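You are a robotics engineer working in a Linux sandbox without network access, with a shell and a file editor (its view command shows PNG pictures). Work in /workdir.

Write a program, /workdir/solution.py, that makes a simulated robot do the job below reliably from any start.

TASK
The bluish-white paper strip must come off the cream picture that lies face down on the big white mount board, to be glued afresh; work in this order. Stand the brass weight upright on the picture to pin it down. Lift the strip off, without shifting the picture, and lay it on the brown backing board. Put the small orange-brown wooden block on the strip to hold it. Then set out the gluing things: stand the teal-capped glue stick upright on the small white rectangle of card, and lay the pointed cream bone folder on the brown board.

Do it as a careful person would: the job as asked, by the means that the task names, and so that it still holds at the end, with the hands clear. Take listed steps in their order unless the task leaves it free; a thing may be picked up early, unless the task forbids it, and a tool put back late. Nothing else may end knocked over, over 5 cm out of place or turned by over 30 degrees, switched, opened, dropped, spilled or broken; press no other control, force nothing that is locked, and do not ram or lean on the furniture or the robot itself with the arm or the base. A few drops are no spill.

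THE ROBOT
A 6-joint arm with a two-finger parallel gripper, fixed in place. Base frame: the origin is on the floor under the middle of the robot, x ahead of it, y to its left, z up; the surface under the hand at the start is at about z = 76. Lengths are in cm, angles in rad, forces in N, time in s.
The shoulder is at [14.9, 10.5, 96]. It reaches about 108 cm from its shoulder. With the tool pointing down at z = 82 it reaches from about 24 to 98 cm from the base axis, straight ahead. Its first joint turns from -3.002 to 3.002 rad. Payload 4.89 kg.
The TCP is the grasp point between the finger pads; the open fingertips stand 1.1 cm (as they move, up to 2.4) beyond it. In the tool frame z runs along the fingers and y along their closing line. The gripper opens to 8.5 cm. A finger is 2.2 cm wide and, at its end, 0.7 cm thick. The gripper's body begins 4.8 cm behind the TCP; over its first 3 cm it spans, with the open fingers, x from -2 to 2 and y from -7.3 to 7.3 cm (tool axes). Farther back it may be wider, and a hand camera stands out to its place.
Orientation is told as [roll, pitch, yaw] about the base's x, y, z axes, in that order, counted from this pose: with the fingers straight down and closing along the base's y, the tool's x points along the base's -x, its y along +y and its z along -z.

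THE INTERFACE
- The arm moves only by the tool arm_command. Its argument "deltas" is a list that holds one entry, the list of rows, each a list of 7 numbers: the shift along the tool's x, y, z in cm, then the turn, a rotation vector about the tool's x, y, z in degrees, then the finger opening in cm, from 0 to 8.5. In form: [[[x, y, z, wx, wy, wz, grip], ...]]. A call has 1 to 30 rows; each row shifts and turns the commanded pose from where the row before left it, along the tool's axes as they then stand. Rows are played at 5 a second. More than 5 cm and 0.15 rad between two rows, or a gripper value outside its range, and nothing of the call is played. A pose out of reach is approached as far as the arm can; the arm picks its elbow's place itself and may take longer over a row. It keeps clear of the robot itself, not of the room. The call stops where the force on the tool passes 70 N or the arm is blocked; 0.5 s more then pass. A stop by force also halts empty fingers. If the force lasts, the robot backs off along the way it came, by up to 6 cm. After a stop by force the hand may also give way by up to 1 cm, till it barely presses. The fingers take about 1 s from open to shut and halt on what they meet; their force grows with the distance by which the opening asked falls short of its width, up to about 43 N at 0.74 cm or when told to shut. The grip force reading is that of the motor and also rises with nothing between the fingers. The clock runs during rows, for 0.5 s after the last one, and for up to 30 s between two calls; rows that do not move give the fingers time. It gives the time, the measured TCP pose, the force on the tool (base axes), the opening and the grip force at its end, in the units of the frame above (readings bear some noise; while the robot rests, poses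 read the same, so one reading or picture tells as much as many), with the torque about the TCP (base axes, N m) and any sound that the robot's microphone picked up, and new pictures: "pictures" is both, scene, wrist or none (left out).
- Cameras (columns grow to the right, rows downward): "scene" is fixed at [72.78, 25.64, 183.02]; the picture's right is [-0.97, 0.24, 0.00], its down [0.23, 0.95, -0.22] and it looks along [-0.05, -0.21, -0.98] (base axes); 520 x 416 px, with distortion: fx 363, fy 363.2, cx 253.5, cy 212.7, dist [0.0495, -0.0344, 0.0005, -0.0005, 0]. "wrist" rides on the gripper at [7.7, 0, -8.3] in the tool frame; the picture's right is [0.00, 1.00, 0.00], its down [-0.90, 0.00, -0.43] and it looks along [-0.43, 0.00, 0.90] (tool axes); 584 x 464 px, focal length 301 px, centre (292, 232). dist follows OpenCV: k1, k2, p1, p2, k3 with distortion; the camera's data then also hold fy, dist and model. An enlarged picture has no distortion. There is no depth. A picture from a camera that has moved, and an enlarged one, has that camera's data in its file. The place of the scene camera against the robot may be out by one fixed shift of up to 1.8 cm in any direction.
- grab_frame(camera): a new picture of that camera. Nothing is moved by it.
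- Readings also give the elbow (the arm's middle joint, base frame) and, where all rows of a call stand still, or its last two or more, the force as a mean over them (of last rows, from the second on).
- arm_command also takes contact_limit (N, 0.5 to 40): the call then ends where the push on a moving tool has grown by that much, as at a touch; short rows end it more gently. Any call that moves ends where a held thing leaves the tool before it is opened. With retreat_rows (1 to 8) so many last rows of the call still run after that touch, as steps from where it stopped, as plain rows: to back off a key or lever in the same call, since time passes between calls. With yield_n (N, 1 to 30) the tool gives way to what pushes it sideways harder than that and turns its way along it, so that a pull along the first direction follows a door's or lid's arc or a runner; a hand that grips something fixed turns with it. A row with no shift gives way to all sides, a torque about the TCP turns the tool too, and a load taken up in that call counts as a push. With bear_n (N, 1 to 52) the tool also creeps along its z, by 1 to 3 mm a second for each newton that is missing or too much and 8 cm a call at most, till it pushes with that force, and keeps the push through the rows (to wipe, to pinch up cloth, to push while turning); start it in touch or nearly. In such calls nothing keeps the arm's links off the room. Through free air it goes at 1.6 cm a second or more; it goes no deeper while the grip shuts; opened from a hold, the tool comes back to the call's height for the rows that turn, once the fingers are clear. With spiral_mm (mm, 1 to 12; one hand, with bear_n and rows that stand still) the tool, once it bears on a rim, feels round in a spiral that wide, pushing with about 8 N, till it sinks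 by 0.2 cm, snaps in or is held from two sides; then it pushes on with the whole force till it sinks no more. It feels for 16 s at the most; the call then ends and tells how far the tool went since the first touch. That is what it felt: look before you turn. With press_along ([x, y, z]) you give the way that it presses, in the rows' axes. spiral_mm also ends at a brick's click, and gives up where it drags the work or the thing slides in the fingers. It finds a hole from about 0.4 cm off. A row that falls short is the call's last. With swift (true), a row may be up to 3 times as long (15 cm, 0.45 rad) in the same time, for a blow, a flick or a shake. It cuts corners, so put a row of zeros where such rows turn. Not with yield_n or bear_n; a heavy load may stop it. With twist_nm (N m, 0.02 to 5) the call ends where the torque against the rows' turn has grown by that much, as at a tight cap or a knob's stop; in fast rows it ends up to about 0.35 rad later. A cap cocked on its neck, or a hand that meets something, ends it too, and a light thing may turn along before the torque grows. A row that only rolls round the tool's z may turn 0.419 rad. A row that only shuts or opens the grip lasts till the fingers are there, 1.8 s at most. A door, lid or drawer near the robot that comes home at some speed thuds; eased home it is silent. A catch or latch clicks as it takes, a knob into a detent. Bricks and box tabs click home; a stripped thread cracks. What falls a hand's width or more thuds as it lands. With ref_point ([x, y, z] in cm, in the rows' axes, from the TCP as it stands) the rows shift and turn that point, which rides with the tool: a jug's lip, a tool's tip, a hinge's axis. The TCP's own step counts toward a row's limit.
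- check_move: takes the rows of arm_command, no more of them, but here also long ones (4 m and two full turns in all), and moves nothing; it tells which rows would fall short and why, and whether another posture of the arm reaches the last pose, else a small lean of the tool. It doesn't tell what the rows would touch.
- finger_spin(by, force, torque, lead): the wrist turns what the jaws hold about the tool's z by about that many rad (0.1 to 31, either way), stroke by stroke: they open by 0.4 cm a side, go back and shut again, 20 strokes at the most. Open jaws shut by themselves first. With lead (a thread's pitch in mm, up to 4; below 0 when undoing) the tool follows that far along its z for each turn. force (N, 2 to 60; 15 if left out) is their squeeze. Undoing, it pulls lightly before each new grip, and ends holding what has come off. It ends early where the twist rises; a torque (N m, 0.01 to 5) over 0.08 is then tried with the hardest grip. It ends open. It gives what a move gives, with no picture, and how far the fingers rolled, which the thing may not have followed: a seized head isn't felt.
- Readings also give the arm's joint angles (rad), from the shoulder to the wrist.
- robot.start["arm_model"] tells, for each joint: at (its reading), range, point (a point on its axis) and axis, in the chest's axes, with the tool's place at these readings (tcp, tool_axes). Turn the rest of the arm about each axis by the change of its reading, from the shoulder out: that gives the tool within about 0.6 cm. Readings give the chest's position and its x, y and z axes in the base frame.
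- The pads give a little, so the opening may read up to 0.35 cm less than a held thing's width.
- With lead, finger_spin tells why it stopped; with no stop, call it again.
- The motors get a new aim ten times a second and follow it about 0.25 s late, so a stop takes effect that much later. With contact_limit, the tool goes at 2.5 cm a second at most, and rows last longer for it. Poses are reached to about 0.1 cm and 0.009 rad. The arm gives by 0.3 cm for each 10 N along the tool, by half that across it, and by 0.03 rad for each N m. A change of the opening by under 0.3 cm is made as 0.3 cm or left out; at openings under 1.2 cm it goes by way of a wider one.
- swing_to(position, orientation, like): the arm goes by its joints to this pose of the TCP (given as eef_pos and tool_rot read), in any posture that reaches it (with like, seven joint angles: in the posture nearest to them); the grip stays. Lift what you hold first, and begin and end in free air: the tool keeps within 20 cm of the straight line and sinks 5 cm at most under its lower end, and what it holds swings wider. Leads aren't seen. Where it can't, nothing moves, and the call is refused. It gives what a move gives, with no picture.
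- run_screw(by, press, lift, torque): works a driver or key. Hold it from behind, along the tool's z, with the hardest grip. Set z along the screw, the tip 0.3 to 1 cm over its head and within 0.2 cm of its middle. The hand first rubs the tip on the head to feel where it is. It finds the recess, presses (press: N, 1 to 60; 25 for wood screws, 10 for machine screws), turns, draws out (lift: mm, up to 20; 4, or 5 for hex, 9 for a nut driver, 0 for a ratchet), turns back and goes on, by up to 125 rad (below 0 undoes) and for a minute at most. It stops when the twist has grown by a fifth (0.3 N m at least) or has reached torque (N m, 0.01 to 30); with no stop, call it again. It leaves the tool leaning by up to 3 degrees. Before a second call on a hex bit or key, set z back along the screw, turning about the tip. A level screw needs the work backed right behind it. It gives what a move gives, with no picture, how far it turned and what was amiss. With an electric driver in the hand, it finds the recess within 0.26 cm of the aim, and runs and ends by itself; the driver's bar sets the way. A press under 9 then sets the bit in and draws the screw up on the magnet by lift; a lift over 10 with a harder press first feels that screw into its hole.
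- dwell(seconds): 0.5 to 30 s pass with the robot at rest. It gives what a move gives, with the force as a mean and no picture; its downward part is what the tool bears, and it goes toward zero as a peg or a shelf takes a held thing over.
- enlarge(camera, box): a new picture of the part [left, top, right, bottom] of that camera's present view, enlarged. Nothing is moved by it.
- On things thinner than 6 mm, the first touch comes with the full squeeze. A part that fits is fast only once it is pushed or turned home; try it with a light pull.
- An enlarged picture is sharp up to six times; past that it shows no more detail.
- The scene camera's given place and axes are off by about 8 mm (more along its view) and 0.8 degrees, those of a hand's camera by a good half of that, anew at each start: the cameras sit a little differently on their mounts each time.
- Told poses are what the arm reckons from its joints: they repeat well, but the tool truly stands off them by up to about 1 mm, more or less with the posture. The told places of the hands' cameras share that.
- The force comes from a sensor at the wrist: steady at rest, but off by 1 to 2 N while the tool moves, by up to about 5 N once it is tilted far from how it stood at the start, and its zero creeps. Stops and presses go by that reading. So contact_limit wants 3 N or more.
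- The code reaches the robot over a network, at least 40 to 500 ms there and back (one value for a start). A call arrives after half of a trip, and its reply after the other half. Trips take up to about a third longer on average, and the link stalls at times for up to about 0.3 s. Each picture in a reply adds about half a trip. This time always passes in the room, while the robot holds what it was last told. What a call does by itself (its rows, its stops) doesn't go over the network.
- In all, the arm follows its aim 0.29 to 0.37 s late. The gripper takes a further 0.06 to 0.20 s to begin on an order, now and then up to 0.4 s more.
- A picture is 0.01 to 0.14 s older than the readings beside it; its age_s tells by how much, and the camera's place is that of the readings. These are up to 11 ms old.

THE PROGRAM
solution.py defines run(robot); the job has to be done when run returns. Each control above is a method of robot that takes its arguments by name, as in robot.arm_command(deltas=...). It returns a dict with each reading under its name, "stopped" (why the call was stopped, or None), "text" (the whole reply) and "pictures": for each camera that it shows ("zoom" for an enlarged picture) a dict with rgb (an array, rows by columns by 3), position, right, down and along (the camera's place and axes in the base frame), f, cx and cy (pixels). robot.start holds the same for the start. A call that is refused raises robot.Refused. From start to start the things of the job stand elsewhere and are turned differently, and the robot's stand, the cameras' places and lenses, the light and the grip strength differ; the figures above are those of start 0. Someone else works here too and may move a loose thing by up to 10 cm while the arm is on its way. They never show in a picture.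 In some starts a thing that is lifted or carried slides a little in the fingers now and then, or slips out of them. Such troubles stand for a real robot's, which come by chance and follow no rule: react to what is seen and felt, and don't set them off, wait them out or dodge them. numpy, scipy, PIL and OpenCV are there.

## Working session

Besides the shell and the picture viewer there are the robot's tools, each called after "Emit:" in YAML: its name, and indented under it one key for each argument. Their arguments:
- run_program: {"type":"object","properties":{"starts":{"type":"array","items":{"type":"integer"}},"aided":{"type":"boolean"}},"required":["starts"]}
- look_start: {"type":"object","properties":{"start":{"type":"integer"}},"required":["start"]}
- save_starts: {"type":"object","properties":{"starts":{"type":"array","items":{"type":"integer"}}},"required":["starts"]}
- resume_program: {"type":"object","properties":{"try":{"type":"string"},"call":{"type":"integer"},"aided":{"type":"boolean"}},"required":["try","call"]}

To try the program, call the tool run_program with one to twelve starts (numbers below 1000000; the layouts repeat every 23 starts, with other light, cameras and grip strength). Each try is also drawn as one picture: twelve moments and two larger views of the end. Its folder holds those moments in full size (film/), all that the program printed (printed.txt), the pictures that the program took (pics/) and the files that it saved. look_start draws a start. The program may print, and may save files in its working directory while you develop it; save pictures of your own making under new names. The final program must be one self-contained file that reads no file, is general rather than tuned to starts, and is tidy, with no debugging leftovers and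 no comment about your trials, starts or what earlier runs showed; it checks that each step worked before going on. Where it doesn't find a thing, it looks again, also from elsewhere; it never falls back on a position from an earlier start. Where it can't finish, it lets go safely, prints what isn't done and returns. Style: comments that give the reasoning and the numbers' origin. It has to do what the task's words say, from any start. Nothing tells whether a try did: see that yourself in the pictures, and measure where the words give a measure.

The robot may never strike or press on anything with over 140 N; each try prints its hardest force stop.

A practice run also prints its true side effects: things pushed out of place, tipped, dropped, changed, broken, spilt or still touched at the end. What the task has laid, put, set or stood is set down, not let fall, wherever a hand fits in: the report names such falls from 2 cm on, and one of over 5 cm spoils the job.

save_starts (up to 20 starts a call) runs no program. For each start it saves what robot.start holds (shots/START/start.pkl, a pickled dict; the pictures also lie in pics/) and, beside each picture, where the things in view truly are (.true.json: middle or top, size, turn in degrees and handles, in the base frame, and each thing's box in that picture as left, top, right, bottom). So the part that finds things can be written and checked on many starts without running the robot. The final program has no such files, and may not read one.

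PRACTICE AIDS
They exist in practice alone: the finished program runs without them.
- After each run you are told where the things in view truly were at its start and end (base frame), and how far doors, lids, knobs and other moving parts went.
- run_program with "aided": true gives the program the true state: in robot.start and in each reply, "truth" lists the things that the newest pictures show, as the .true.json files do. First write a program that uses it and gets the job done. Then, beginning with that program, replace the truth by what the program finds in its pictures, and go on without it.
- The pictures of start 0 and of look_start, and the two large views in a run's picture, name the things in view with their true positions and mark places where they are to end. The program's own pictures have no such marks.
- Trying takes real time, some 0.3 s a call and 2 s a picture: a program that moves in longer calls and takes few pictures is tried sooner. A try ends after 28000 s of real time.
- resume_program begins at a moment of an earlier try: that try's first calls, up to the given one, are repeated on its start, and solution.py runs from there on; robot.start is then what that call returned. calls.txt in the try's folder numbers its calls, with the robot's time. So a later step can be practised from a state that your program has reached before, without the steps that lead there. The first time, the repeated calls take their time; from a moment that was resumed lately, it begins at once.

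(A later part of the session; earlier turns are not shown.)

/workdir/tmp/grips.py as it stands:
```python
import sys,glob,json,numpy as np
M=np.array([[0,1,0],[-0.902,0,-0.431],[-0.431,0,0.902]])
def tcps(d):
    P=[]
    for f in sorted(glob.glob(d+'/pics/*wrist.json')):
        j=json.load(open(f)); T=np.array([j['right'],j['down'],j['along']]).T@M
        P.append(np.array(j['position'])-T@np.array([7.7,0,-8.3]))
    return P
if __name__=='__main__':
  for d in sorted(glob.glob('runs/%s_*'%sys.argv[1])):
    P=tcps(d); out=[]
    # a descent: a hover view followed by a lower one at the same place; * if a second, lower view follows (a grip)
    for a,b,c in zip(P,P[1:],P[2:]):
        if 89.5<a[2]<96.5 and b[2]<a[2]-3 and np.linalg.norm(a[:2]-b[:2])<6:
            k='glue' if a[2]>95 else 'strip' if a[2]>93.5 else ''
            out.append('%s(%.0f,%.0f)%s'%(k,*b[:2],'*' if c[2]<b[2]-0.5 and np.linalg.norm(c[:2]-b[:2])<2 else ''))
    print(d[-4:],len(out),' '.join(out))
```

View /workdir/tmp/end053.png

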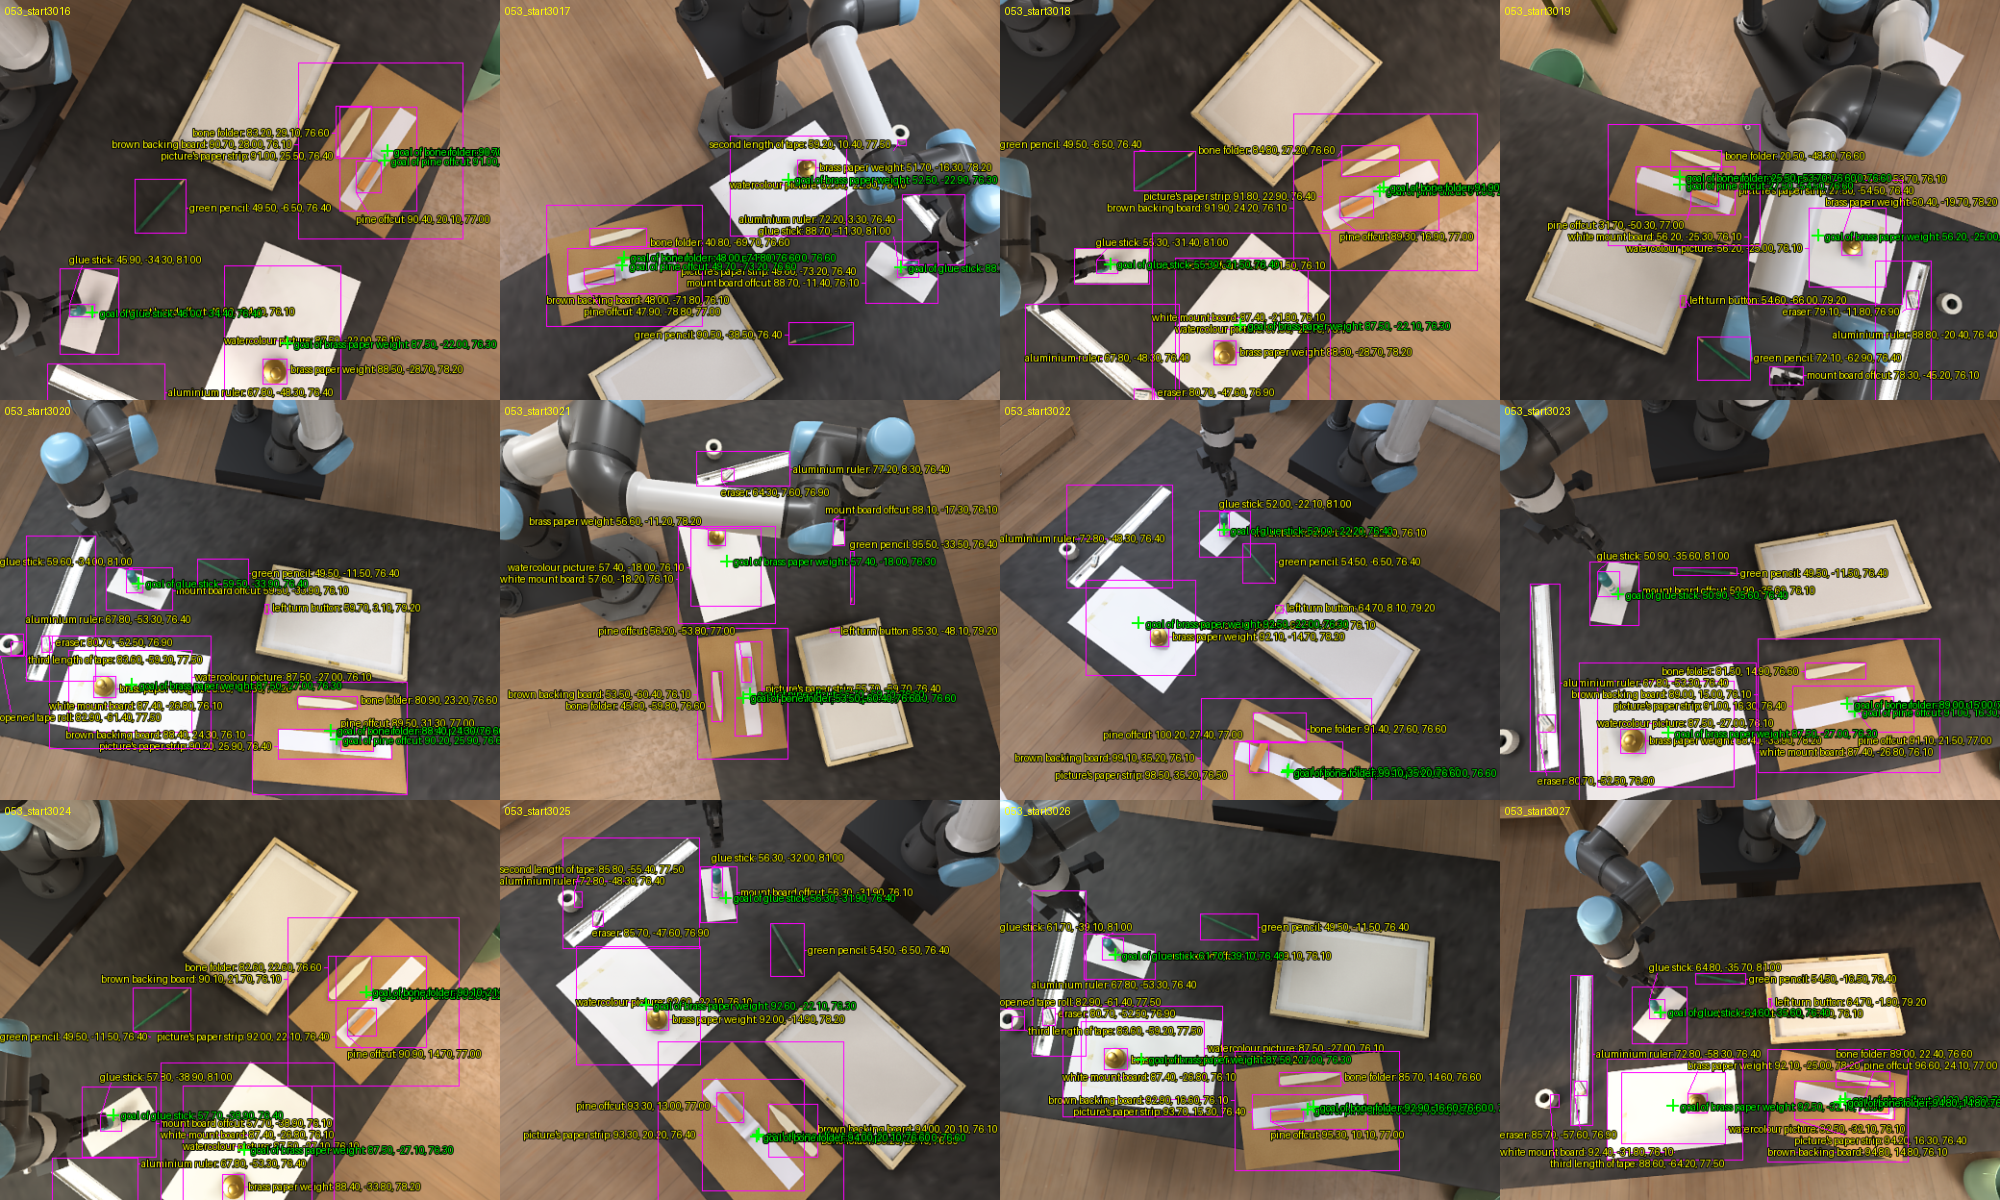

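Emit:
run_program:
  starts: [3028,3029,3030,3031,3032,3033,3034,3035,3036,3037,3038]
  aided: false

```text
start 3028: the program ran to its end; ended at 283 s after 156 calls; force stops 0; side effects: none; picture: runs/054_start3028/film.png
truly, at the start (base frame, cm): brass paper weight middle [48.3, 76.2, 78.2], turned 62.0 degrees; watercolour picture middle [37.9, 47.5, 76.1], its own corners [[24.1, 38.7, 76.2], [52.4, 39.8, 76.2], [51.8, 56.2, 76.2], [23.5, 55.1, 76.2]], 100% lying open; picture's paper strip middle [37.5, 54.3, 76.2], its own corners [[22.9, 50.8, 76.3], [52.5, 53.1, 76.3], [52.1, 57.8, 76.2], [22.5, 55.5, 76.2]], 100% lying open; brown backing board middle [80.0, 44.0, 76.1], turned 2.0 degrees; pine offcut middle [47.6, 67.5, 76.7], turned 113.0 degrees; glue stick middle [63.4, 58.2, 80.8], turned -129.0 degrees; mount board offcut middle [30.9, 81.7, 76.1], turned -19.0 degrees; bone folder middle [34.1, 65.6, 76.3], turned -153.0 degrees; white mount board middle [38.2, 47.6, 76.1], turned 2.0 degrees
truly, at the end (base frame, cm): watercolour picture middle [37.9, 47.6, 76.1], its own corners [[24.2, 38.7, 76.2], [52.5, 40.1, 76.2], [51.6, 56.5, 76.2], [23.4, 55.0, 76.2]], 100% lying open; picture's paper strip middle [80.9, 46.1, 76.4], its own corners [[67.1, 43.3, 76.4], [94.9, 44.3, 76.4], [94.7, 49.0, 76.3], [66.9, 47.9, 76.3]], 100% lying open; brown backing board middle [80.0, 44.0, 76.1], turned 2.0 degrees; pine offcut middle [72.8, 45.7, 77.0], turned 2.0 degrees; glue stick middle [30.9, 81.7, 81.0], turned -99.0 degrees; mount board offcut middle [30.9, 81.7, 76.1], turned -19.0 degrees; bone folder middle [80.2, 36.9, 76.6], turned -178.0 degrees; green pencil middle [53.5, 85.5, 76.4], turned -16.0 degrees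; aluminium ruler middle [11.7, 67.2, 76.4], turned 2.0 degrees; white mount board middle [38.2, 47.6, 76.1], turned 2.0 degrees; left turn button middle [68.1, 75.3, 79.2], turned to 0.0 degrees (shut 0.0, open 90.0)
truly, parts that move: left turn button turns from 0 (shut) to 90 (open) degrees: 0 at the start, 0 to 0 on the way, 0 at the end; far turn button turns from 0 (shut) to 90 (open) degrees: 0 at the start, 0 to 0 on the way, 0 at the end; near turn button turns from 0 (shut) to 90 (open) degrees: 0 at the start, 0 to 0 on the way, 0 at the end; right turn button turns from 0 (shut) to 90 (open) degrees: 0 at the start, 0 to 0 on the way, 0 at the end

start 3029: the program ran to its end; ended at 284 s after 147 calls; force stops 0; side effects: none; picture: runs/054_start3029/film.png
truly, at the start (base frame, cm): brass paper weight middle [65.8, -6.6, 78.2], turned -80.0 degrees; watercolour picture middle [92.5, -27.1, 76.1], its own corners [[101.3, -40.9, 76.2], [100.2, -12.6, 76.2], [83.8, -13.2, 76.2], [84.9, -41.5, 76.2]], 100% lying open; picture's paper strip middle [85.7, -27.5, 76.2], its own corners [[89.2, -42.1, 76.3], [86.9, -12.5, 76.3], [82.2, -12.9, 76.2], [84.5, -42.5, 76.2]], 100% lying open; brown backing board middle [97.5, 18.4, 76.1], turned 79.0 degrees; pine offcut middle [78.1, -31.0, 76.7], turned -94.0 degrees; glue stick middle [62.2, -16.1, 80.8], turned -101.0 degrees; mount board offcut middle [58.8, -36.8, 76.1], turned 39.0 degrees; bone folder middle [73.3, -41.2, 76.3], turned -82.0 degrees; left turn button middle [64.7, 3.1, 79.2], turned to 0.0 degrees (shut 0.0, open 90.0); green pencil middle [54.5, -11.5, 76.4], turned 74.0 degrees; far turn button middle [51.1, 20.9, 79.2], turned to 0.0 degrees (shut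 0.0, open 90.0); filler sheet middle [63.5, 22.1, 78.5], its own corners [[73.0, 6.6, 78.5], [73.0, 37.6, 78.5], [54.0, 37.6, 78.5], [54.0, 6.6, 78.5]], 100% lying open; white window mat middle [63.5, 22.1, 78.4], turned 90.0 degrees; clear acrylic pane middle [63.5, 22.1, 78.2], turned 90.0 degrees; pine picture frame middle [63.5, 22.1, 77.5], turned 90.0 degrees; near turn button middle [75.9, 23.3, 79.2], turned to 0.0 degrees (shut 0.0, open 90.0)
truly, at the end (base frame, cm): brass paper weight middle [92.0, -19.6, 78.2], turned -111.0 degrees; watercolour picture middle [92.5, -27.1, 76.1], its own corners [[101.2, -40.9, 76.2], [100.2, -12.6, 76.2], [83.8, -13.2, 76.2], [84.9, -41.5, 76.2]], 100% lying open; picture's paper strip middle [96.5, 19.5, 76.4], its own corners [[96.7, 5.5, 76.4], [102.4, 32.1, 76.4], [98.0, 33.6, 76.3], [92.1, 6.0, 76.3]], 100% lying open; brown backing board middle [97.5, 18.4, 76.1], turned 79.0 degrees; pine offcut middle [95.0, 12.2, 77.0], turned 79.0 degrees; glue stick middle [58.8, -36.8, 81.0], turned -132.0 degrees; mount board offcut middle [58.8, -36.8, 76.1], turned 39.0 degrees; bone folder middle [90.7, 25.9, 76.6], turned 79.0 degrees; aluminium ruler middle [72.8, -53.3, 76.4], turned 92.0 degrees; green pencil middle [54.5, -11.5, 76.4], turned 74.0 degrees; eraser middle [85.7, -52.6, 76.9], turned 33.0 degrees; white mount board middle [92.4, -26.8, 76.1], turned 92.0 degrees; second length of tape middle [85.8, -60.4, 77.5], its own corners [[86.9, -59.0, 76.1], [85.5, -62.3, 76.1], [85.5, -61.9, 79.0], [86.8, -59.1, 79.0]], 19% lying open; third length of tape middle [88.6, -59.2, 77.5], its own corners [[90.1, -60.1, 76.1], [87.0, -59.0, 76.1], [86.9, -59.1, 79.0], [90.0, -60.0, 79.0]], 18% lying open; opened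 tape roll middle [87.9, -61.4, 77.5], turned 90.0 degrees
truly, parts that move: left turn button turns from 0 (shut) to 90 (open) degrees: 0 at the start, 0 to 0 on the way, 0 at the end; far turn button turns from 0 (shut) to 90 (open) degrees: 0 at the start, 0 to 0 on the way, 0 at the end; near turn button turns from 0 (shut) to 90 (open) degrees: 0 at the start, 0 to 0 on the way, 0 at the end; right turn button turns from 0 (shut) to 90 (open) degrees: 0 at the start, 0 to 0 on the way, 0 at the end

start 3030: the program ran to its end; ended at 317 s after 153 calls; force stops 0; side effects: none; picture: runs/054_start3030/film.png
truly, at the start (base frame, cm): brass paper weight middle [74.8, -10.0, 78.2], turned 89.0 degrees; watercolour picture middle [92.5, -27.1, 76.1], its own corners [[101.3, -40.9, 76.2], [100.2, -12.6, 76.2], [83.8, -13.2, 76.2], [84.9, -41.5, 76.2]], 100% lying open; picture's paper strip middle [85.7, -27.5, 76.2], its own corners [[89.2, -42.1, 76.3], [86.9, -12.5, 76.3], [82.2, -12.9, 76.2], [84.5, -42.5, 76.2]], 100% lying open; brown backing board middle [95.1, 18.6, 76.1], turned 87.0 degrees; pine offcut middle [72.7, -26.2, 76.7], turned -35.0 degrees; glue stick middle [61.5, -16.5, 80.8], turned -77.0 degrees; mount board offcut middle [50.8, -42.0, 76.1], turned 101.0 degrees; bone folder middle [74.1, -38.9, 76.3], turned -73.0 degrees; green pencil middle [54.5, -11.5, 76.4], turned 74.0 degrees
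truly, at the end (base frame, cm): brass paper weight middle [92.2, -19.8, 78.2], turned 88.0 degrees; watercolour picture middle [92.5, -27.1, 76.1], its own corners [[101.2, -40.9, 76.2], [100.2, -12.6, 76.2], [83.8, -13.2, 76.2], [84.8, -41.5, 76.2]], 100% lying open; picture's paper strip middle [93.1, 20.1, 76.5], its own corners [[94.7, 6.3, 76.4], [96.1, 33.8, 76.4], [91.4, 34.0, 76.3], [90.1, 6.5, 76.3]], 100% lying open; brown backing board middle [95.1, 18.6, 76.1], turned 87.0 degrees; pine offcut middle [92.6, 11.7, 77.0], turned 87.0 degrees; glue stick middle [50.9, -42.2, 81.0], turned -107.0 degrees; mount board offcut middle [50.8, -42.0, 76.1], turned 101.0 degrees; bone folder middle [87.3, 24.9, 76.6], turned 87.0 degrees; aluminium ruler middle [72.8, -53.3, 76.4], turned 92.0 degrees; green pencil middle [54.5, -11.5, 76.4], turned 74.0 degrees; eraser middle [85.7, -52.6, 76.9], turned 33.0 degrees
truly, parts that move: left turn button turns from 0 (shut) to 90 (open) degrees: 0 at the start, 0 to 0 on the way, 0 at the end; near turn button turns from 0 (shut) to 90 (open) degrees: 0 at the start, 0 to 0 on the way, 0 at the end; far turn button turns from 0 (shut) to 90 (open) degrees: 0 at the start, 0 to 0 on the way, 0 at the end; right turn button turns from 0 (shut) to 90 (open) degrees: 0 at the start, 0 to 0 on the way, 0 at the end

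start 3031: the program ran to its end; ended at 293 s after 162 calls; force stops 0; side effects: none; picture: runs/054_start3031/film.png
truly, at the start (base frame, cm): brass paper weight middle [78.9, 0.9, 78.2], turned -112.0 degrees; watercolour picture middle [87.5, -22.1, 76.1], its own corners [[96.3, -35.9, 76.2], [95.2, -7.6, 76.2], [78.8, -8.2, 76.2], [79.9, -36.5, 76.2]], 100% lying open; picture's paper strip middle [80.7, -22.5, 76.2], its own corners [[84.2, -37.1, 76.3], [81.9, -7.5, 76.3], [77.2, -7.9, 76.2], [79.5, -37.5, 76.2]], 100% lying open; brown backing board middle [89.2, 28.4, 76.1], turned 74.0 degrees; pine offcut middle [69.2, -10.9, 76.7], turned 134.0 degrees; glue stick middle [69.1, -18.6, 80.8], turned -164.0 degrees; mount board offcut middle [47.0, -23.1, 76.1], turned 104.0 degrees; bone folder middle [67.3, -24.0, 76.3], turned 5.0 degrees; left turn button middle [59.7, 8.1, 79.2], turned to 0.0 degrees (shut 0.0, open 90.0); green pencil middle [49.5, -6.5, 76.4], turned 74.0 degrees; filler sheet middle [58.5, 27.1, 78.5], its own corners [[68.0, 11.6, 78.5], [68.0, 42.6, 78.5], [49.0, 42.6, 78.5], [49.0, 11.6, 78.5]], 100% lying open; white window mat middle [58.5, 27.1, 78.4], turned 90.0 degrees; pine picture frame middle [58.5, 27.1, 77.5], turned 90.0 degrees; near turn button middle [70.9, 28.3, 79.2], turned to 0.0 degrees (shut 0.0, open 90.0)
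truly, at the end (base frame, cm): brass paper weight middle [88.4, -28.8, 78.2], turned -147.0 degrees; watercolour picture middle [87.5, -22.1, 76.1], its own corners [[96.3, -35.9, 76.2], [95.2, -7.6, 76.2], [78.8, -8.2, 76.2], [79.9, -36.5, 76.2]], 100% lying open; picture's paper strip middle [91.5, 29.3, 76.4], its own corners [[89.9, 15.4, 76.4], [97.4, 41.9, 76.4], [93.0, 43.1, 76.3], [85.4, 16.7, 76.3]], 100% lying open; brown backing board middle [89.2, 28.4, 76.1], turned 74.0 degrees; pine offcut middle [89.2, 21.1, 77.0], turned -106.0 degrees; glue stick middle [47.3, -23.2, 81.0], turned -161.0 degrees; mount board offcut middle [47.0, -23.1, 76.1], turned 104.0 degrees; bone folder middle [81.9, 30.6, 76.6], turned 74.0 degrees; green pencil middle [49.5, -6.5, 76.4], turned 74.0 degrees; left turn button middle [59.7, 8.1, 79.2], turned to 0.0 degrees (shut 0.0, open 90.0); aluminium ruler middle [67.8, -48.3, 76.4], turned 92.0 degrees
truly, parts that move: left turn button turns from 0 (shut) to 90 (open) degrees: 0 at the start, 0 to 0 on the way, 0 at the end; near turn button turns from 0 (shut) to 90 (open) degrees: 0 at the start, 0 to 0 on the way, 0 at the end; right turn button turns from 0 (shut) to 90 (open) degrees: 0 at the start, 0 to 0 on the way, 0 at the end

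start 3032: the program ran to its end; ended at 351 s after 154 calls; force stops 0; side effects: none; picture: runs/054_start3032/film.png
truly, at the start (base frame, cm): brass paper weight middle [75.9, 47.6, 78.2], turned 179.0 degrees; watercolour picture middle [39.2, 42.1, 76.1], its own corners [[23.2, 45.7, 76.2], [44.0, 26.5, 76.2], [55.1, 38.5, 76.2], [34.3, 57.7, 76.2]], 100% lying open; picture's paper strip middle [43.7, 47.3, 76.2], its own corners [[30.9, 55.1, 76.3], [53.4, 35.8, 76.3], [56.5, 39.4, 76.2], [33.9, 58.7, 76.2]], 100% lying open; brown backing board middle [76.6, 5.5, 76.1], turned 138.0 degrees; pine offcut middle [63.3, 38.7, 76.7], turned -41.0 degrees; glue stick middle [70.5, 36.2, 80.8], turned -138.0 degrees; mount board offcut middle [57.1, 65.8, 76.1], turned -111.0 degrees; bone folder middle [66.3, 50.5, 76.3], turned 45.0 degrees
truly, at the end (base frame, cm): watercolour picture middle [39.2, 42.1, 76.1], its own corners [[23.2, 45.7, 76.2], [44.0, 26.5, 76.2], [55.1, 38.5, 76.2], [34.4, 57.7, 76.2]], 100% lying open; picture's paper strip middle [78.3, 7.0, 76.4], its own corners [[66.1, 14.9, 76.4], [87.5, -4.3, 76.4], [90.6, -0.8, 76.3], [69.2, 18.3, 76.3]], 100% lying open; brown backing board middle [76.7, 5.5, 76.1], turned 138.0 degrees; pine offcut middle [83.0, 2.7, 77.0], turned -42.0 degrees; glue stick middle [57.2, 65.8, 81.0], turned -108.0 degrees; mount board offcut middle [57.1, 65.8, 76.1], turned -111.0 degrees; bone folder middle [71.6, -0.1, 76.6], turned -42.0 degrees; green pencil middle [77.1, 58.0, 76.4], turned -61.0 degrees; aluminium ruler middle [34.5, 74.6, 76.4], turned -43.0 degrees; white mount board middle [39.4, 42.0, 76.1], turned -43.0 degrees; left turn button middle [80.2, 40.5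, 79.2], turned to 0.0 degrees (shut 0.0, open 90.0)
truly, parts that move: left turn button turns from 0 (shut) to 90 (open) degrees: 0 at the start, 0 to 0 on the way, 0 at the end; far turn button turns from 0 (shut) to 90 (open) degrees: 0 at the start, 0 to 0 on the way, 0 at the end; near turn button turns from 0 (shut) to 90 (open) degrees: 0 at the start, 0 to 0 on the way, 0 at the end; right turn button turns from 0 (shut) to 90 (open) degrees: 0 at the start, 0 to 0 on the way, 0 at the end

start 3033: the program ran to its end; ended at 343 s after 197 calls; force stops 0; side effects: none; picture: runs/054_start3033/film.png
truly, at the start (base frame, cm): brass paper weight middle [70.7, -12.7, 78.2], turned 112.0 degrees; watercolour picture middle [87.5, -27.0, 76.1], its own corners [[96.3, -40.8, 76.2], [95.2, -12.6, 76.2], [78.8, -13.2, 76.2], [79.9, -41.5, 76.2]], 100% lying open; picture's paper strip middle [80.7, -27.5, 76.2], its own corners [[84.2, -42.1, 76.3], [81.9, -12.5, 76.3], [77.2, -12.8, 76.2], [79.5, -42.5, 76.2]], 100% lying open; brown backing board middle [89.5, 17.4, 76.1], turned 78.0 degrees; pine offcut middle [59.9, -16.2, 76.7], turned -4.0 degrees; glue stick middle [57.0, -5.0, 80.8], turned 5.0 degrees; mount board offcut middle [52.8, -37.6, 76.1], turned 112.0 degrees; bone folder middle [70.0, -25.0, 76.3], turned -83.0 degrees; aluminium ruler middle [67.8, -53.3, 76.4], turned 92.0 degrees
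truly, at the end (base frame, cm): brass paper weight middle [86.6, -32.8, 78.2], turned 139.0 degrees; watercolour picture middle [87.6, -27.0, 76.1], its own corners [[96.3, -40.8, 76.2], [95.2, -12.5, 76.2], [78.8, -13.2, 76.2], [79.9, -41.5, 76.2]], 100% lying open; picture's paper strip middle [91.8, 18.5, 76.5], its own corners [[91.2, 4.2, 76.4], [96.8, 31.2, 76.4], [92.2, 32.1, 76.3], [86.7, 5.2, 76.3]], 100% lying open; brown backing board middle [89.5, 17.4, 76.1], turned 78.0 degrees; pine offcut middle [90.9, 14.0, 77.0], turned 79.0 degrees; glue stick middle [53.5, -38.0, 81.0], turned -18.0 degrees; mount board offcut middle [52.8, -37.6, 76.1], turned 112.0 degrees; bone folder middle [82.0, 18.7, 76.6], turned 78.0 degrees; aluminium ruler middle [67.8, -53.3, 76.4], turned 92.0 degrees; green pencil middle [49.5, -11.5, 76.4], turned 74.0 degrees; eraser middle [80.7, -52.5, 76.9], turned 33.0 degrees; second length of tape middle [80.9, -60.4, 77.5], its own corners [[81.9, -59.0, 76.1], [80.5, -62.2, 76.1], [80.5, -61.8, 79.0], [81.9, -59.1, 79.0]], 19% lying open; white mount board middle [87.4, -26.8, 76.1], turned 92.0 degrees; third length of tape middle [83.6, -59.2, 77.5], its own corners [[85.1, -60.1, 76.1], [82.0, -59.0, 76.1], [81.9, -59.1, 79.0], [85.0, -60.0, 79.0]], 18% lying open; opened tape roll middle [82.9, -61.4, 77.5], turned 90.0 degrees
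truly, parts that move: left turn button turns from 0 (shut) to 90 (open) degrees: 0 at the start, 0 to 0 on the way, 0 at the end; near turn button turns from 0 (shut) to 90 (open) degrees: 0 at the start, 0 to 0 on the way, 0 at the end; far turn button turns from 0 (shut) to 90 (open) degrees: 0 at the start, 0 to 0 on the way, 0 at the end; right turn button turns from 0 (shut) to 90 (open) degrees: 0 at the start, 0 to 0 on the way, 0 at the end

start 3034: the program ran to its end; ended at 290 s after 146 calls; force stops 0; side effects: none; picture: runs/054_start3034/film.png
truly, at the start (base frame, cm): brass paper weight middle [63.1, -2.6, 78.2], turned 67.0 degrees; watercolour picture middle [87.5, -22.0, 76.1], its own corners [[96.3, -35.8, 76.2], [95.2, -7.6, 76.2], [78.8, -8.2, 76.2], [79.9, -36.5, 76.2]], 100% lying open; picture's paper strip middle [80.7, -22.5, 76.2], its own corners [[84.2, -37.1, 76.3], [81.9, -7.5, 76.3], [77.2, -7.8, 76.2], [79.5, -37.5, 76.2]], 100% lying open; brown backing board middle [90.0, 22.6, 76.1], turned -74.0 degrees; pine offcut middle [69.0, -16.3, 76.7], turned 5.0 degrees; glue stick middle [65.4, -22.2, 80.8], turned 71.0 degrees; mount board offcut middle [49.5, -26.3, 76.1], turned -166.0 degrees; bone folder middle [62.2, -34.5, 76.3], turned -112.0 degrees
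truly, at the end (base frame, cm): brass paper weight middle [88.4, -28.8, 78.2], turned 35.0 degrees; watercolour picture middle [87.5, -22.0, 76.1], its own corners [[96.3, -35.8, 76.2], [95.2, -7.6, 76.2], [78.8, -8.2, 76.2], [79.9, -36.5, 76.2]], 100% lying open; picture's paper strip middle [92.2, 22.7, 76.4], its own corners [[98.5, 9.9, 76.4], [90.9, 36.9, 76.4], [86.4, 35.8, 76.3], [94.0, 8.5, 76.3]], 100% lying open; brown backing board middle [90.0, 22.6, 76.1], turned -74.0 degrees; pine offcut middle [93.9, 16.9, 77.0], turned -75.0 degrees; glue stick middle [49.6, -26.1, 81.0], turned 71.0 degrees; mount board offcut middle [49.5, -26.3, 76.1], turned -166.0 degrees; bone folder middle [82.7, 20.7, 76.6], turned -75.0 degrees; green pencil middle [49.5, -6.5, 76.4], turned 74.0 degrees; aluminium ruler middle [67.8, -48.3, 76.4], turned 92.0 degrees; left turn button middle [59.7, 8.1, 79.2], turned to 0.0 degrees (shut 0.0, open 90.0); eraser middle [80.7, -47.5, 76.9], turned 33.0 degrees
truly, parts that move: left turn button turns from 0 (shut) to 90 (open) degrees: 0 at the start, 0 to 0 on the way, 0 at the end; near turn button turns from 0 (shut) to 90 (open) degrees: 0 at the start, 0 to 0 on the way, 0 at the end; far turn button turns from 0 (shut) to 90 (open) degrees: 0 at the start, 0 to 0 on the way, 0 at the end; right turn button turns from 0 (shut) to 90 (open) degrees: 0 at the start, 0 to 0 on the way, 0 at the end

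start 3035: the program ran to its end; ended at 335 s after 142 calls; force stops 1, the hardest at 70 N; side effects: none; picture: runs/054_start3035/film.png
truly, at the start (base frame, cm): brass paper weight middle [63.4, -49.9, 78.2], turned -15.0 degrees; watercolour picture middle [47.5, -28.0, 76.1], its own corners [[38.7, -14.1, 76.2], [39.8, -42.4, 76.2], [56.2, -41.8, 76.2], [55.1, -13.5, 76.2]], 100% lying open; picture's paper strip middle [54.3, -27.5, 76.2], its own corners [[50.8, -12.9, 76.3], [53.1, -42.5, 76.3], [57.8, -42.1, 76.2], [55.5, -12.5, 76.2]], 100% lying open; brown backing board middle [46.0, -70.0, 76.1], turned -90.0 degrees; pine offcut middle [73.3, -22.7, 76.7], turned 50.0 degrees; glue stick middle [78.8, -37.9, 80.8], turned -106.0 degrees; mount board offcut middle [87.0, -24.3, 76.1], turned -49.0 degrees; bone folder middle [82.0, -8.4, 76.3], turned 172.0 degrees; white mount board middle [47.6, -28.2, 76.1], turned -88.0 degrees
truly, at the end (base frame, cm): brass paper weight middle [46.8, -21.1, 78.2], turned -15.0 degrees; watercolour picture middle [47.5, -28.0, 76.1], its own corners [[38.7, -14.1, 76.2], [39.8, -42.4, 76.2], [56.2, -41.8, 76.2], [55.1, -13.5, 76.2]], 100% lying open; picture's paper strip middle [47.7, -69.1, 76.5], its own corners [[45.6, -55.6, 76.4], [44.7, -82.6, 76.4], [49.3, -82.9, 76.3], [50.2, -55.6, 76.5]], 99% lying open; brown backing board middle [46.0, -70.0, 76.1], turned -91.0 degrees; pine offcut middle [48.0, -62.7, 77.2], turned -90.0 degrees; glue stick middle [87.0, -24.2, 81.0], turned -106.0 degrees; mount board offcut middle [87.0, -24.3, 76.1], turned -49.0 degrees; bone folder middle [38.5, -69.8, 76.6], turned 89.0 degrees; green pencil middle [85.5, -43.5, 76.4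], turned -106.0 degrees; aluminium ruler middle [67.2, -1.7, 76.4], turned -88.0 degrees; left turn button middle [75.3, -58.1, 79.2], turned to 0.0 degrees (shut 0.0, open 90.0)
truly, parts that move: left turn button turns from 0 (shut) to 90 (open) degrees: 0 at the start, 0 to 0 on the way, 0 at the end; near turn button turns from 0 (shut) to 90 (open) degrees: 0 at the start, 0 to 0 on the way, 0 at the end; far turn button turns from 0 (shut) to 90 (open) degrees: 0 at the start, 0 to 0 on the way, 0 at the end; right turn button turns from 0 (shut) to 90 (open) degrees: 0 at the start, 0 to 0 on the way, 0 at the end

start 3036: the program ran to its end; ended at 398 s after 201 calls; force stops 0; side effects: none; picture: runs/054_start3036/film.png
truly, at the start (base frame, cm): brass paper weight middle [68.5, -2.3, 78.2], turned 161.0 degrees; watercolour picture middle [87.5, -27.0, 76.1], its own corners [[96.3, -40.8, 76.2], [95.2, -12.6, 76.2], [78.8, -13.2, 76.2], [79.9, -41.5, 76.2]], 100% lying open; picture's paper strip middle [80.7, -27.5, 76.2], its own corners [[84.2, -42.1, 76.3], [81.9, -12.5, 76.3], [77.2, -12.8, 76.2], [79.5, -42.5, 76.2]], 100% lying open; brown backing board middle [88.5, 28.7, 76.1], turned -102.0 degrees; pine offcut middle [65.4, -20.0, 76.7], turned -49.0 degrees; glue stick middle [61.0, -11.3, 80.8], turned 128.0 degrees; mount board offcut middle [51.2, -33.9, 76.1], turned -21.0 degrees; bone folder middle [66.3, -33.6, 76.3], turned -163.0 degrees; green pencil middle [49.5, -11.5, 76.4], turned 74.0 degrees; left turn button middle [59.7, 3.1, 79.2], turned to 0.0 degrees (shut 0.0, open 90.0); white mount board middle [87.4, -26.8, 76.1], turned 92.0 degrees; filler sheet middle [58.5, 22.1, 78.5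], its own corners [[68.0, 6.6, 78.5], [68.0, 37.6, 78.5], [49.0, 37.6, 78.5], [49.0, 6.6, 78.5]], 100% lying open; white window mat middle [58.5, 22.1, 78.4], turned 90.0 degrees; far turn button middle [46.0, 20.9, 79.2], turned to 0.0 degrees (shut 0.0, open 90.0)
truly, at the end (base frame, cm): brass paper weight middle [88.3, -33.9, 78.2], turned -134.0 degrees; watercolour picture middle [87.5, -27.0, 76.1], its own corners [[96.3, -40.8, 76.2], [95.2, -12.6, 76.2], [78.8, -13.2, 76.2], [79.9, -41.5, 76.2]], 100% lying open; picture's paper strip middle [90.0, 26.8, 76.4], its own corners [[89.4, 12.8, 76.4], [94.9, 39.8, 76.4], [90.3, 40.7, 76.3], [84.9, 13.8, 76.3]], 100% lying open; brown backing board middle [88.5, 28.7, 76.1], turned -102.0 degrees; pine offcut middle [89.0, 21.6, 77.0], turned 79.0 degrees; glue stick middle [51.2, -33.9, 81.0], turned 98.0 degrees; mount board offcut middle [51.2, -33.9, 76.1], turned -21.0 degrees; bone folder middle [81.0, 30.2, 76.6], turned -102.0 degrees; green pencil middle [49.5, -11.5, 76.4], turned 74.0 degrees; aluminium ruler middle [67.8, -53.3, 76.4], turned 92.0 degrees; eraser middle [80.7, -52.5, 76.9], turned 33.0 degrees; left turn button middle [59.7, 3.1, 79.2], turned to 0.0 degrees (shut 0.0, open 90.0); white mount board middle [87.4, -26.8, 76.1], turned 92.0 degrees
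truly, parts that move: left turn button turns from 0 (shut) to 90 (open) degrees: 0 at the start, 0 to 0 on the way, 0 at the end; far turn button turns from 0 (shut) to 90 (open) degrees: 0 at the start, 0 to 0 on the way, 0 at the end; near turn button turns from 0 (shut) to 90 (open) degrees: 0 at the start, 0 to 0 on the way, 0 at the end; right turn button turns from 0 (shut) to 90 (open) degrees: 0 at the start, 0 to 0 on the way, 0 at the end

start 3037: the program ran to its end; ended at 320 s after 164 calls; force stops 0; side effects: none; picture: runs/054_start3037/film.png
truly, at the start (base frame, cm): brass paper weight middle [57.7, -6.6, 78.2], turned 124.0 degrees; watercolour picture middle [87.5, -27.1, 76.1], its own corners [[96.3, -40.9, 76.2], [95.2, -12.6, 76.2], [78.8, -13.2, 76.2], [79.9, -41.5, 76.2]], 100% lying open; picture's paper strip middle [80.7, -27.5, 76.2], its own corners [[84.2, -42.1, 76.3], [81.9, -12.5, 76.3], [77.2, -12.9, 76.2], [79.5, -42.5, 76.2]], 100% lying open; brown backing board middle [93.6, 17.0, 76.1], turned -95.0 degrees; pine offcut middle [58.7, -21.0, 76.7], turned -56.0 degrees; glue stick middle [59.6, -13.9, 80.8], turned 44.0 degrees; mount board offcut middle [55.0, -32.3, 76.1], turned 91.0 degrees; bone folder middle [59.7, -40.9, 76.3], turned -168.0 degrees; green pencil middle [49.5, -11.5, 76.4], turned 74.0 degrees; left turn button middle [59.7, 3.1, 79.2], turned to 0.0 degrees (shut 0.0, open 90.0); aluminium ruler middle [67.8, -53.3, 76.4], turned 92.0 degrees
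truly, at the end (base frame, cm): brass paper weight middle [88.3, -33.9, 78.2], turned 124.0 degrees; watercolour picture middle [87.5, -27.1, 76.1], its own corners [[96.3, -40.9, 76.2], [95.2, -12.6, 76.2], [78.8, -13.2, 76.2], [79.9, -41.5, 76.2]], 100% lying open; picture's paper strip middle [94.2, 17.1, 76.4], its own corners [[95.5, 3.3, 76.4], [97.6, 30.7, 76.4], [93.0, 31.0, 76.3], [90.8, 3.6, 76.3]], 100% lying open; brown backing board middle [93.6, 17.0, 76.1], turned -95.0 degrees; pine offcut middle [93.5, 8.9, 77.0], turned 85.0 degrees; glue stick middle [55.1, -32.3, 81.0], turned 29.0 degrees; mount board offcut middle [55.0, -32.3, 76.1], turned 91.0 degrees; bone folder middle [86.1, 17.6, 76.6], turned -95.0 degrees; green pencil middle [49.5, -11.5, 76.4], turned 74.0 degrees; aluminium ruler middle [67.8, -53.3, 76.4], turned 92.0 degrees; eraser middle [80.7, -52.6, 76.9], turned 33.0 degrees; white mount board middle [87.4, -26.8, 76.1], turned 92.0 degrees; left turn button middle [59.7, 3.1, 79.2], turned to 0.0 degrees (shut 0.0, open 90.0); second length of tape middle [80.8, -60.4, 77.5], its own corners [[81.9, -59.0, 76.1], [80.5, -62.3, 76.1], [80.5, -61.9, 79.0], [81.8, -59.1, 79.0]], 19% lying open
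truly, parts that move: left turn button turns from 0 (shut) to 90 (open) degrees: 0 at the start, 0 to 0 on the way, 0 at the end; far turn button turns from 0 (shut) to 90 (open) degrees: 0 at the start, 0 to 0 on the way, 0 at the end; near turn button turns from 0 (shut) to 90 (open) degrees: 0 at the start, 0 to 0 on the way, 0 at the end; right turn button turns from 0 (shut) to 90 (open) degrees: 0 at the start, 0 to 0 on the way, 0 at the end

start 3038: the program ran to its end; ended at 291 s after 151 calls; force stops 0; side effects: none; picture: runs/054_start3038/film.png
truly, at the start (base frame, cm): brass paper weight middle [81.2, 2.1, 78.2], turned -163.0 degrees; watercolour picture middle [92.5, -22.1, 76.1], its own corners [[101.3, -35.9, 76.2], [100.2, -7.6, 76.2], [83.8, -8.2, 76.2], [84.9, -36.5, 76.2]], 100% lying open; picture's paper strip middle [85.7, -22.5, 76.2], its own corners [[89.2, -37.1, 76.3], [86.9, -7.5, 76.3], [82.2, -7.9, 76.2], [84.5, -37.5, 76.2]], 100% lying open; brown backing board middle [92.3, 25.2, 76.1], turned 88.0 degrees; pine offcut middle [75.6, -18.0, 76.7], turned -170.0 degrees; glue stick middle [60.3, -10.7, 80.8], turned -84.0 degrees; mount board offcut middle [52.9, -32.0, 76.1], turned -29.0 degrees; bone folder middle [76.6, -32.8, 76.3], turned -73.0 degrees; far turn button middle [51.1, 25.9, 79.2], turned to 0.0 degrees (shut 0.0, open 90.0); filler sheet middle [63.5, 27.1, 78.5], its own corners [[73.0, 11.6, 78.5], [73.0, 42.6, 78.5], [54.0, 42.6, 78.5], [54.0, 11.6, 78.5]], 100% lying open; white window mat middle [63.5, 27.1, 78.4], turned 90.0 degrees; pine picture frame middle [63.5, 27.1, 77.5], turned 90.0 degrees; left turn button middle [64.7, 8.1, 79.2], turned to 0.0 degrees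 (shut 0.0, open 90.0); green pencil middle [54.5, -6.5, 76.4], turned 74.0 degrees; right turn button middle [62.3, 46.1, 79.2], turned to 0.0 degrees (shut 0.0, open 90.0); near turn button middle [75.9, 28.3, 79.2], turned to 0.0 degrees (shut 0.0, open 90.0)
truly, at the end (base frame, cm): brass paper weight middle [92.1, -14.9, 78.2], turned -164.0 degrees; watercolour picture middle [92.5, -22.1, 76.1], its own corners [[101.3, -35.9, 76.2], [100.2, -7.6, 76.2], [83.8, -8.2, 76.2], [84.9, -36.5, 76.2]], 100% lying open; picture's paper strip middle [91.4, 24.3, 76.4], its own corners [[92.9, 10.3, 76.4], [95.2, 37.8, 76.4], [90.6, 38.4, 76.3], [88.2, 10.5, 76.3]], 100% lying open; brown backing board middle [92.3, 25.2, 76.1], turned 88.0 degrees; pine offcut middle [90.7, 18.2, 77.0], turned -95.0 degrees; glue stick middle [52.8, -32.1, 81.0], turned -114.0 degrees; mount board offcut middle [52.9, -32.0, 76.1], turned -29.0 degrees; bone folder middle [84.8, 31.4, 76.6], turned 88.0 degrees; green pencil middle [54.5, -6.5, 76.4], turned 74.0 degrees; aluminium ruler middle [72.8, -48.3, 76.4], turned 92.0 degrees; eraser middle [85.7, -47.6, 76.9], turned 33.0 degrees
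truly, parts that move: far turn button turns from 0 (shut) to 90 (open) degrees: 0 at the start, 0 to 0 on the way, 0 at the end; left turn button turns from 0 (shut) to 90 (open) degrees: 0 at the start, 0 to 0 on the way, 0 at the end; right turn button turns from 0 (shut) to 90 (open) degrees: 0 at the start, 0 to 0 on the way, 0 at the end; near turn button turns from 0 (shut) to 90 (open) degrees: 0 at the start, 0 to 0 on the way, 0 at the end
```

```bash
cd /workdir && python3 tmp/grips.py 054; for s in runs/054_*; do cat $s/printed.txt; done; cat runs/054_start3035/calls.txt | cut -c1-200
```

```text
3028 5 (48,76)* strip(37,54) (47,67)* glue(63,58)* (34,65)*
3029 5 (66,-6)* strip(86,-27) (78,-31)* glue(62,-16)* (74,-41)*
3030 5 (75,-10)* strip(85,-27) (73,-26)* glue(61,-16)* (74,-39)*
3031 6 (79,1) (84,4)* strip(80,-22) (69,-11)* glue(69,-18)* (67,-24)*
3032 5 (76,48)* strip(44,47) (63,39)* glue(70,36)* (66,51)*
3033 7 (71,-13)* strip(80,-24) (60,-16)* glue(57,-5)* glue(55,-31)* glue(55,-31)* (70,-25)*
3034 5 (63,-3)* strip(81,-23) (70,-16)* glue(65,-22)* (62,-35)*
3035 5 (63,-50)* strip(54,-27) (73,-22)* glue(79,-38)* (82,-8)*
3036 8 (69,-3)* strip(81,-28) (66,-21)* glue(61,-12)* (66,-34)* (79,3) (70,-3)* (80,4)*
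3037 6 (58,-7)* strip(80,-28) (59,-21)* glue(59,-14)* glue(58,-23)* (59,-41)*
3038 5 (81,2)* strip(85,-22) (75,-18)* glue(60,-11)* (76,-33)*
1 2.6 s arm_command
2 3.2 s grab_frame
3 7.0 s arm_command
4 7.5 s grab_frame
5 13.5 s arm_command
6 14.0 s grab_frame
7 20.6 s arm_command
8 21.1 s grab_frame
9 24.6 s arm_command
10 25.1 s grab_frame
11 28.1 s arm_command
12 28.7 s grab_frame
13 30.8 s arm_command
14 34.6 s arm_command
15 36.1 s arm_command
16 36.6 s grab_frame
17 40.1 s arm_command
18 40.5 s grab_frame
19 43.8 s arm_command
20 51.1 s arm_command
21 51.6 s grab_frame
22 53.3 s arm_command
23 56.4 s arm_command
24 59.3 s arm_command
25 61.3 s arm_command
26 63.0 s arm_command
27 64.5 s arm_command
28 66.5 s arm_command
29 67.0 s grab_frame
30 71.7 s arm_command
31 72.2 s grab_frame
32 76.8 s arm_command
33 77.4 s grab_frame
34 80.1 s arm_command
35 85.4 s arm_command
36 88.5 s arm_command
37 89.1 s grab_frame
38 94.0 s arm_command
39 96.0 s arm_command
40 98.1 s arm_command
41 99.8 s arm_command
42 101.1 s arm_command
43 103.1 s arm_command
44 106.0 s arm_command
45 107.9 s arm_command
46 117.4 s arm_command
47 118.7 s arm_command
48 126.3 s arm_command
49 129.6 s arm_command
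50 130.1 s grab_frame
51 134.4 s arm_command
52 138.0 s arm_command
53 139.7 s arm_command
54 144.0 s arm_command
55 145.4 s arm_command
56 147.1 s arm_command
57 148.7 s arm_command
58 151.6 s arm_command
59 152.2 s grab_frame
60 157.4 s arm_command
61 158.0 s grab_frame
62 161.8 s arm_command
63 162.3 s grab_frame
64 164.9 s arm_command
65 168.6 s arm_command
66 171.1 s arm_command
67 171.6 s grab_frame
68 173.9 s arm_command
69 177.7 s arm_command
70 179.0 s arm_command
71 179.5 s grab_frame
72 182.7 s arm_command
73 189.8 s arm_command
74 190.3 s grab_frame
75 192.2 s arm_command
76 194.9 s arm_command
77 196.4 s arm_command
78 198.4 s arm_command
79 200.2 s arm_command
80 201.8 s arm_command
81 204.0 s arm_command
82 204.5 s grab_frame
83 210.7 s arm_command
84 211.2 s grab_frame
85 214.8 s arm_command
86 215.4 s grab_frame
87 218.6 s arm_command
88 222.3 s arm_command
89 222.7 s grab_frame
90 226.2 s arm_command
91 226.7 s grab_frame
92 229.9 s arm_command
93 230.5 s grab_frame
94 232.4 s arm_command
95 232.9 s grab_frame
96 234.8 s arm_command
97 235.4 s grab_frame
98 237.3 s arm_command
99 237.8 s grab_frame
100 239.7 s arm_command
101 240.1 s grab_frame
102 241.9 s arm_command
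103 242.4 s grab_frame
104 244.2 s arm_command
105 244.7 s grab_frame
106 245.5 s grab_frame
107 247.2 s arm_command
108 251.0 s arm_command
109 251.5 s grab_frame
110 255.0 s arm_command
111 256.9 s arm_command
112 258.4 s arm_command
113 260.3 s arm_command
114 260.8 s grab_frame
115 266.4 s arm_command
116 267.0 s grab_frame
117 273.4 s arm_command
118 274.0 s grab_frame
119 276.8 s arm_command
120 280.4 s arm_command
121 283.1 s arm_command
122 283.6 s grab_frame
123 285.6 s arm_command
124 289.2 s arm_command
125 290.7 s arm_command
126 291.1 s grab_frame
127 294.3 s arm_command
128 303.1 s arm_command
129 307.3 s arm_command
130 307.8 s grab_frame
131 309.6 s arm_command
132 313.1 s arm_command
133 316.3 s arm_command
134 318.2 s arm_command
135 320.0 s arm_command
136 321.5 s arm_command
137 323.6 s arm_command
138 324.1 s grab_frame
139 329.1 s arm_command
140 329.7 s grab_frame
141 333.9 s arm_command
142 334.4 s grab_frame
```

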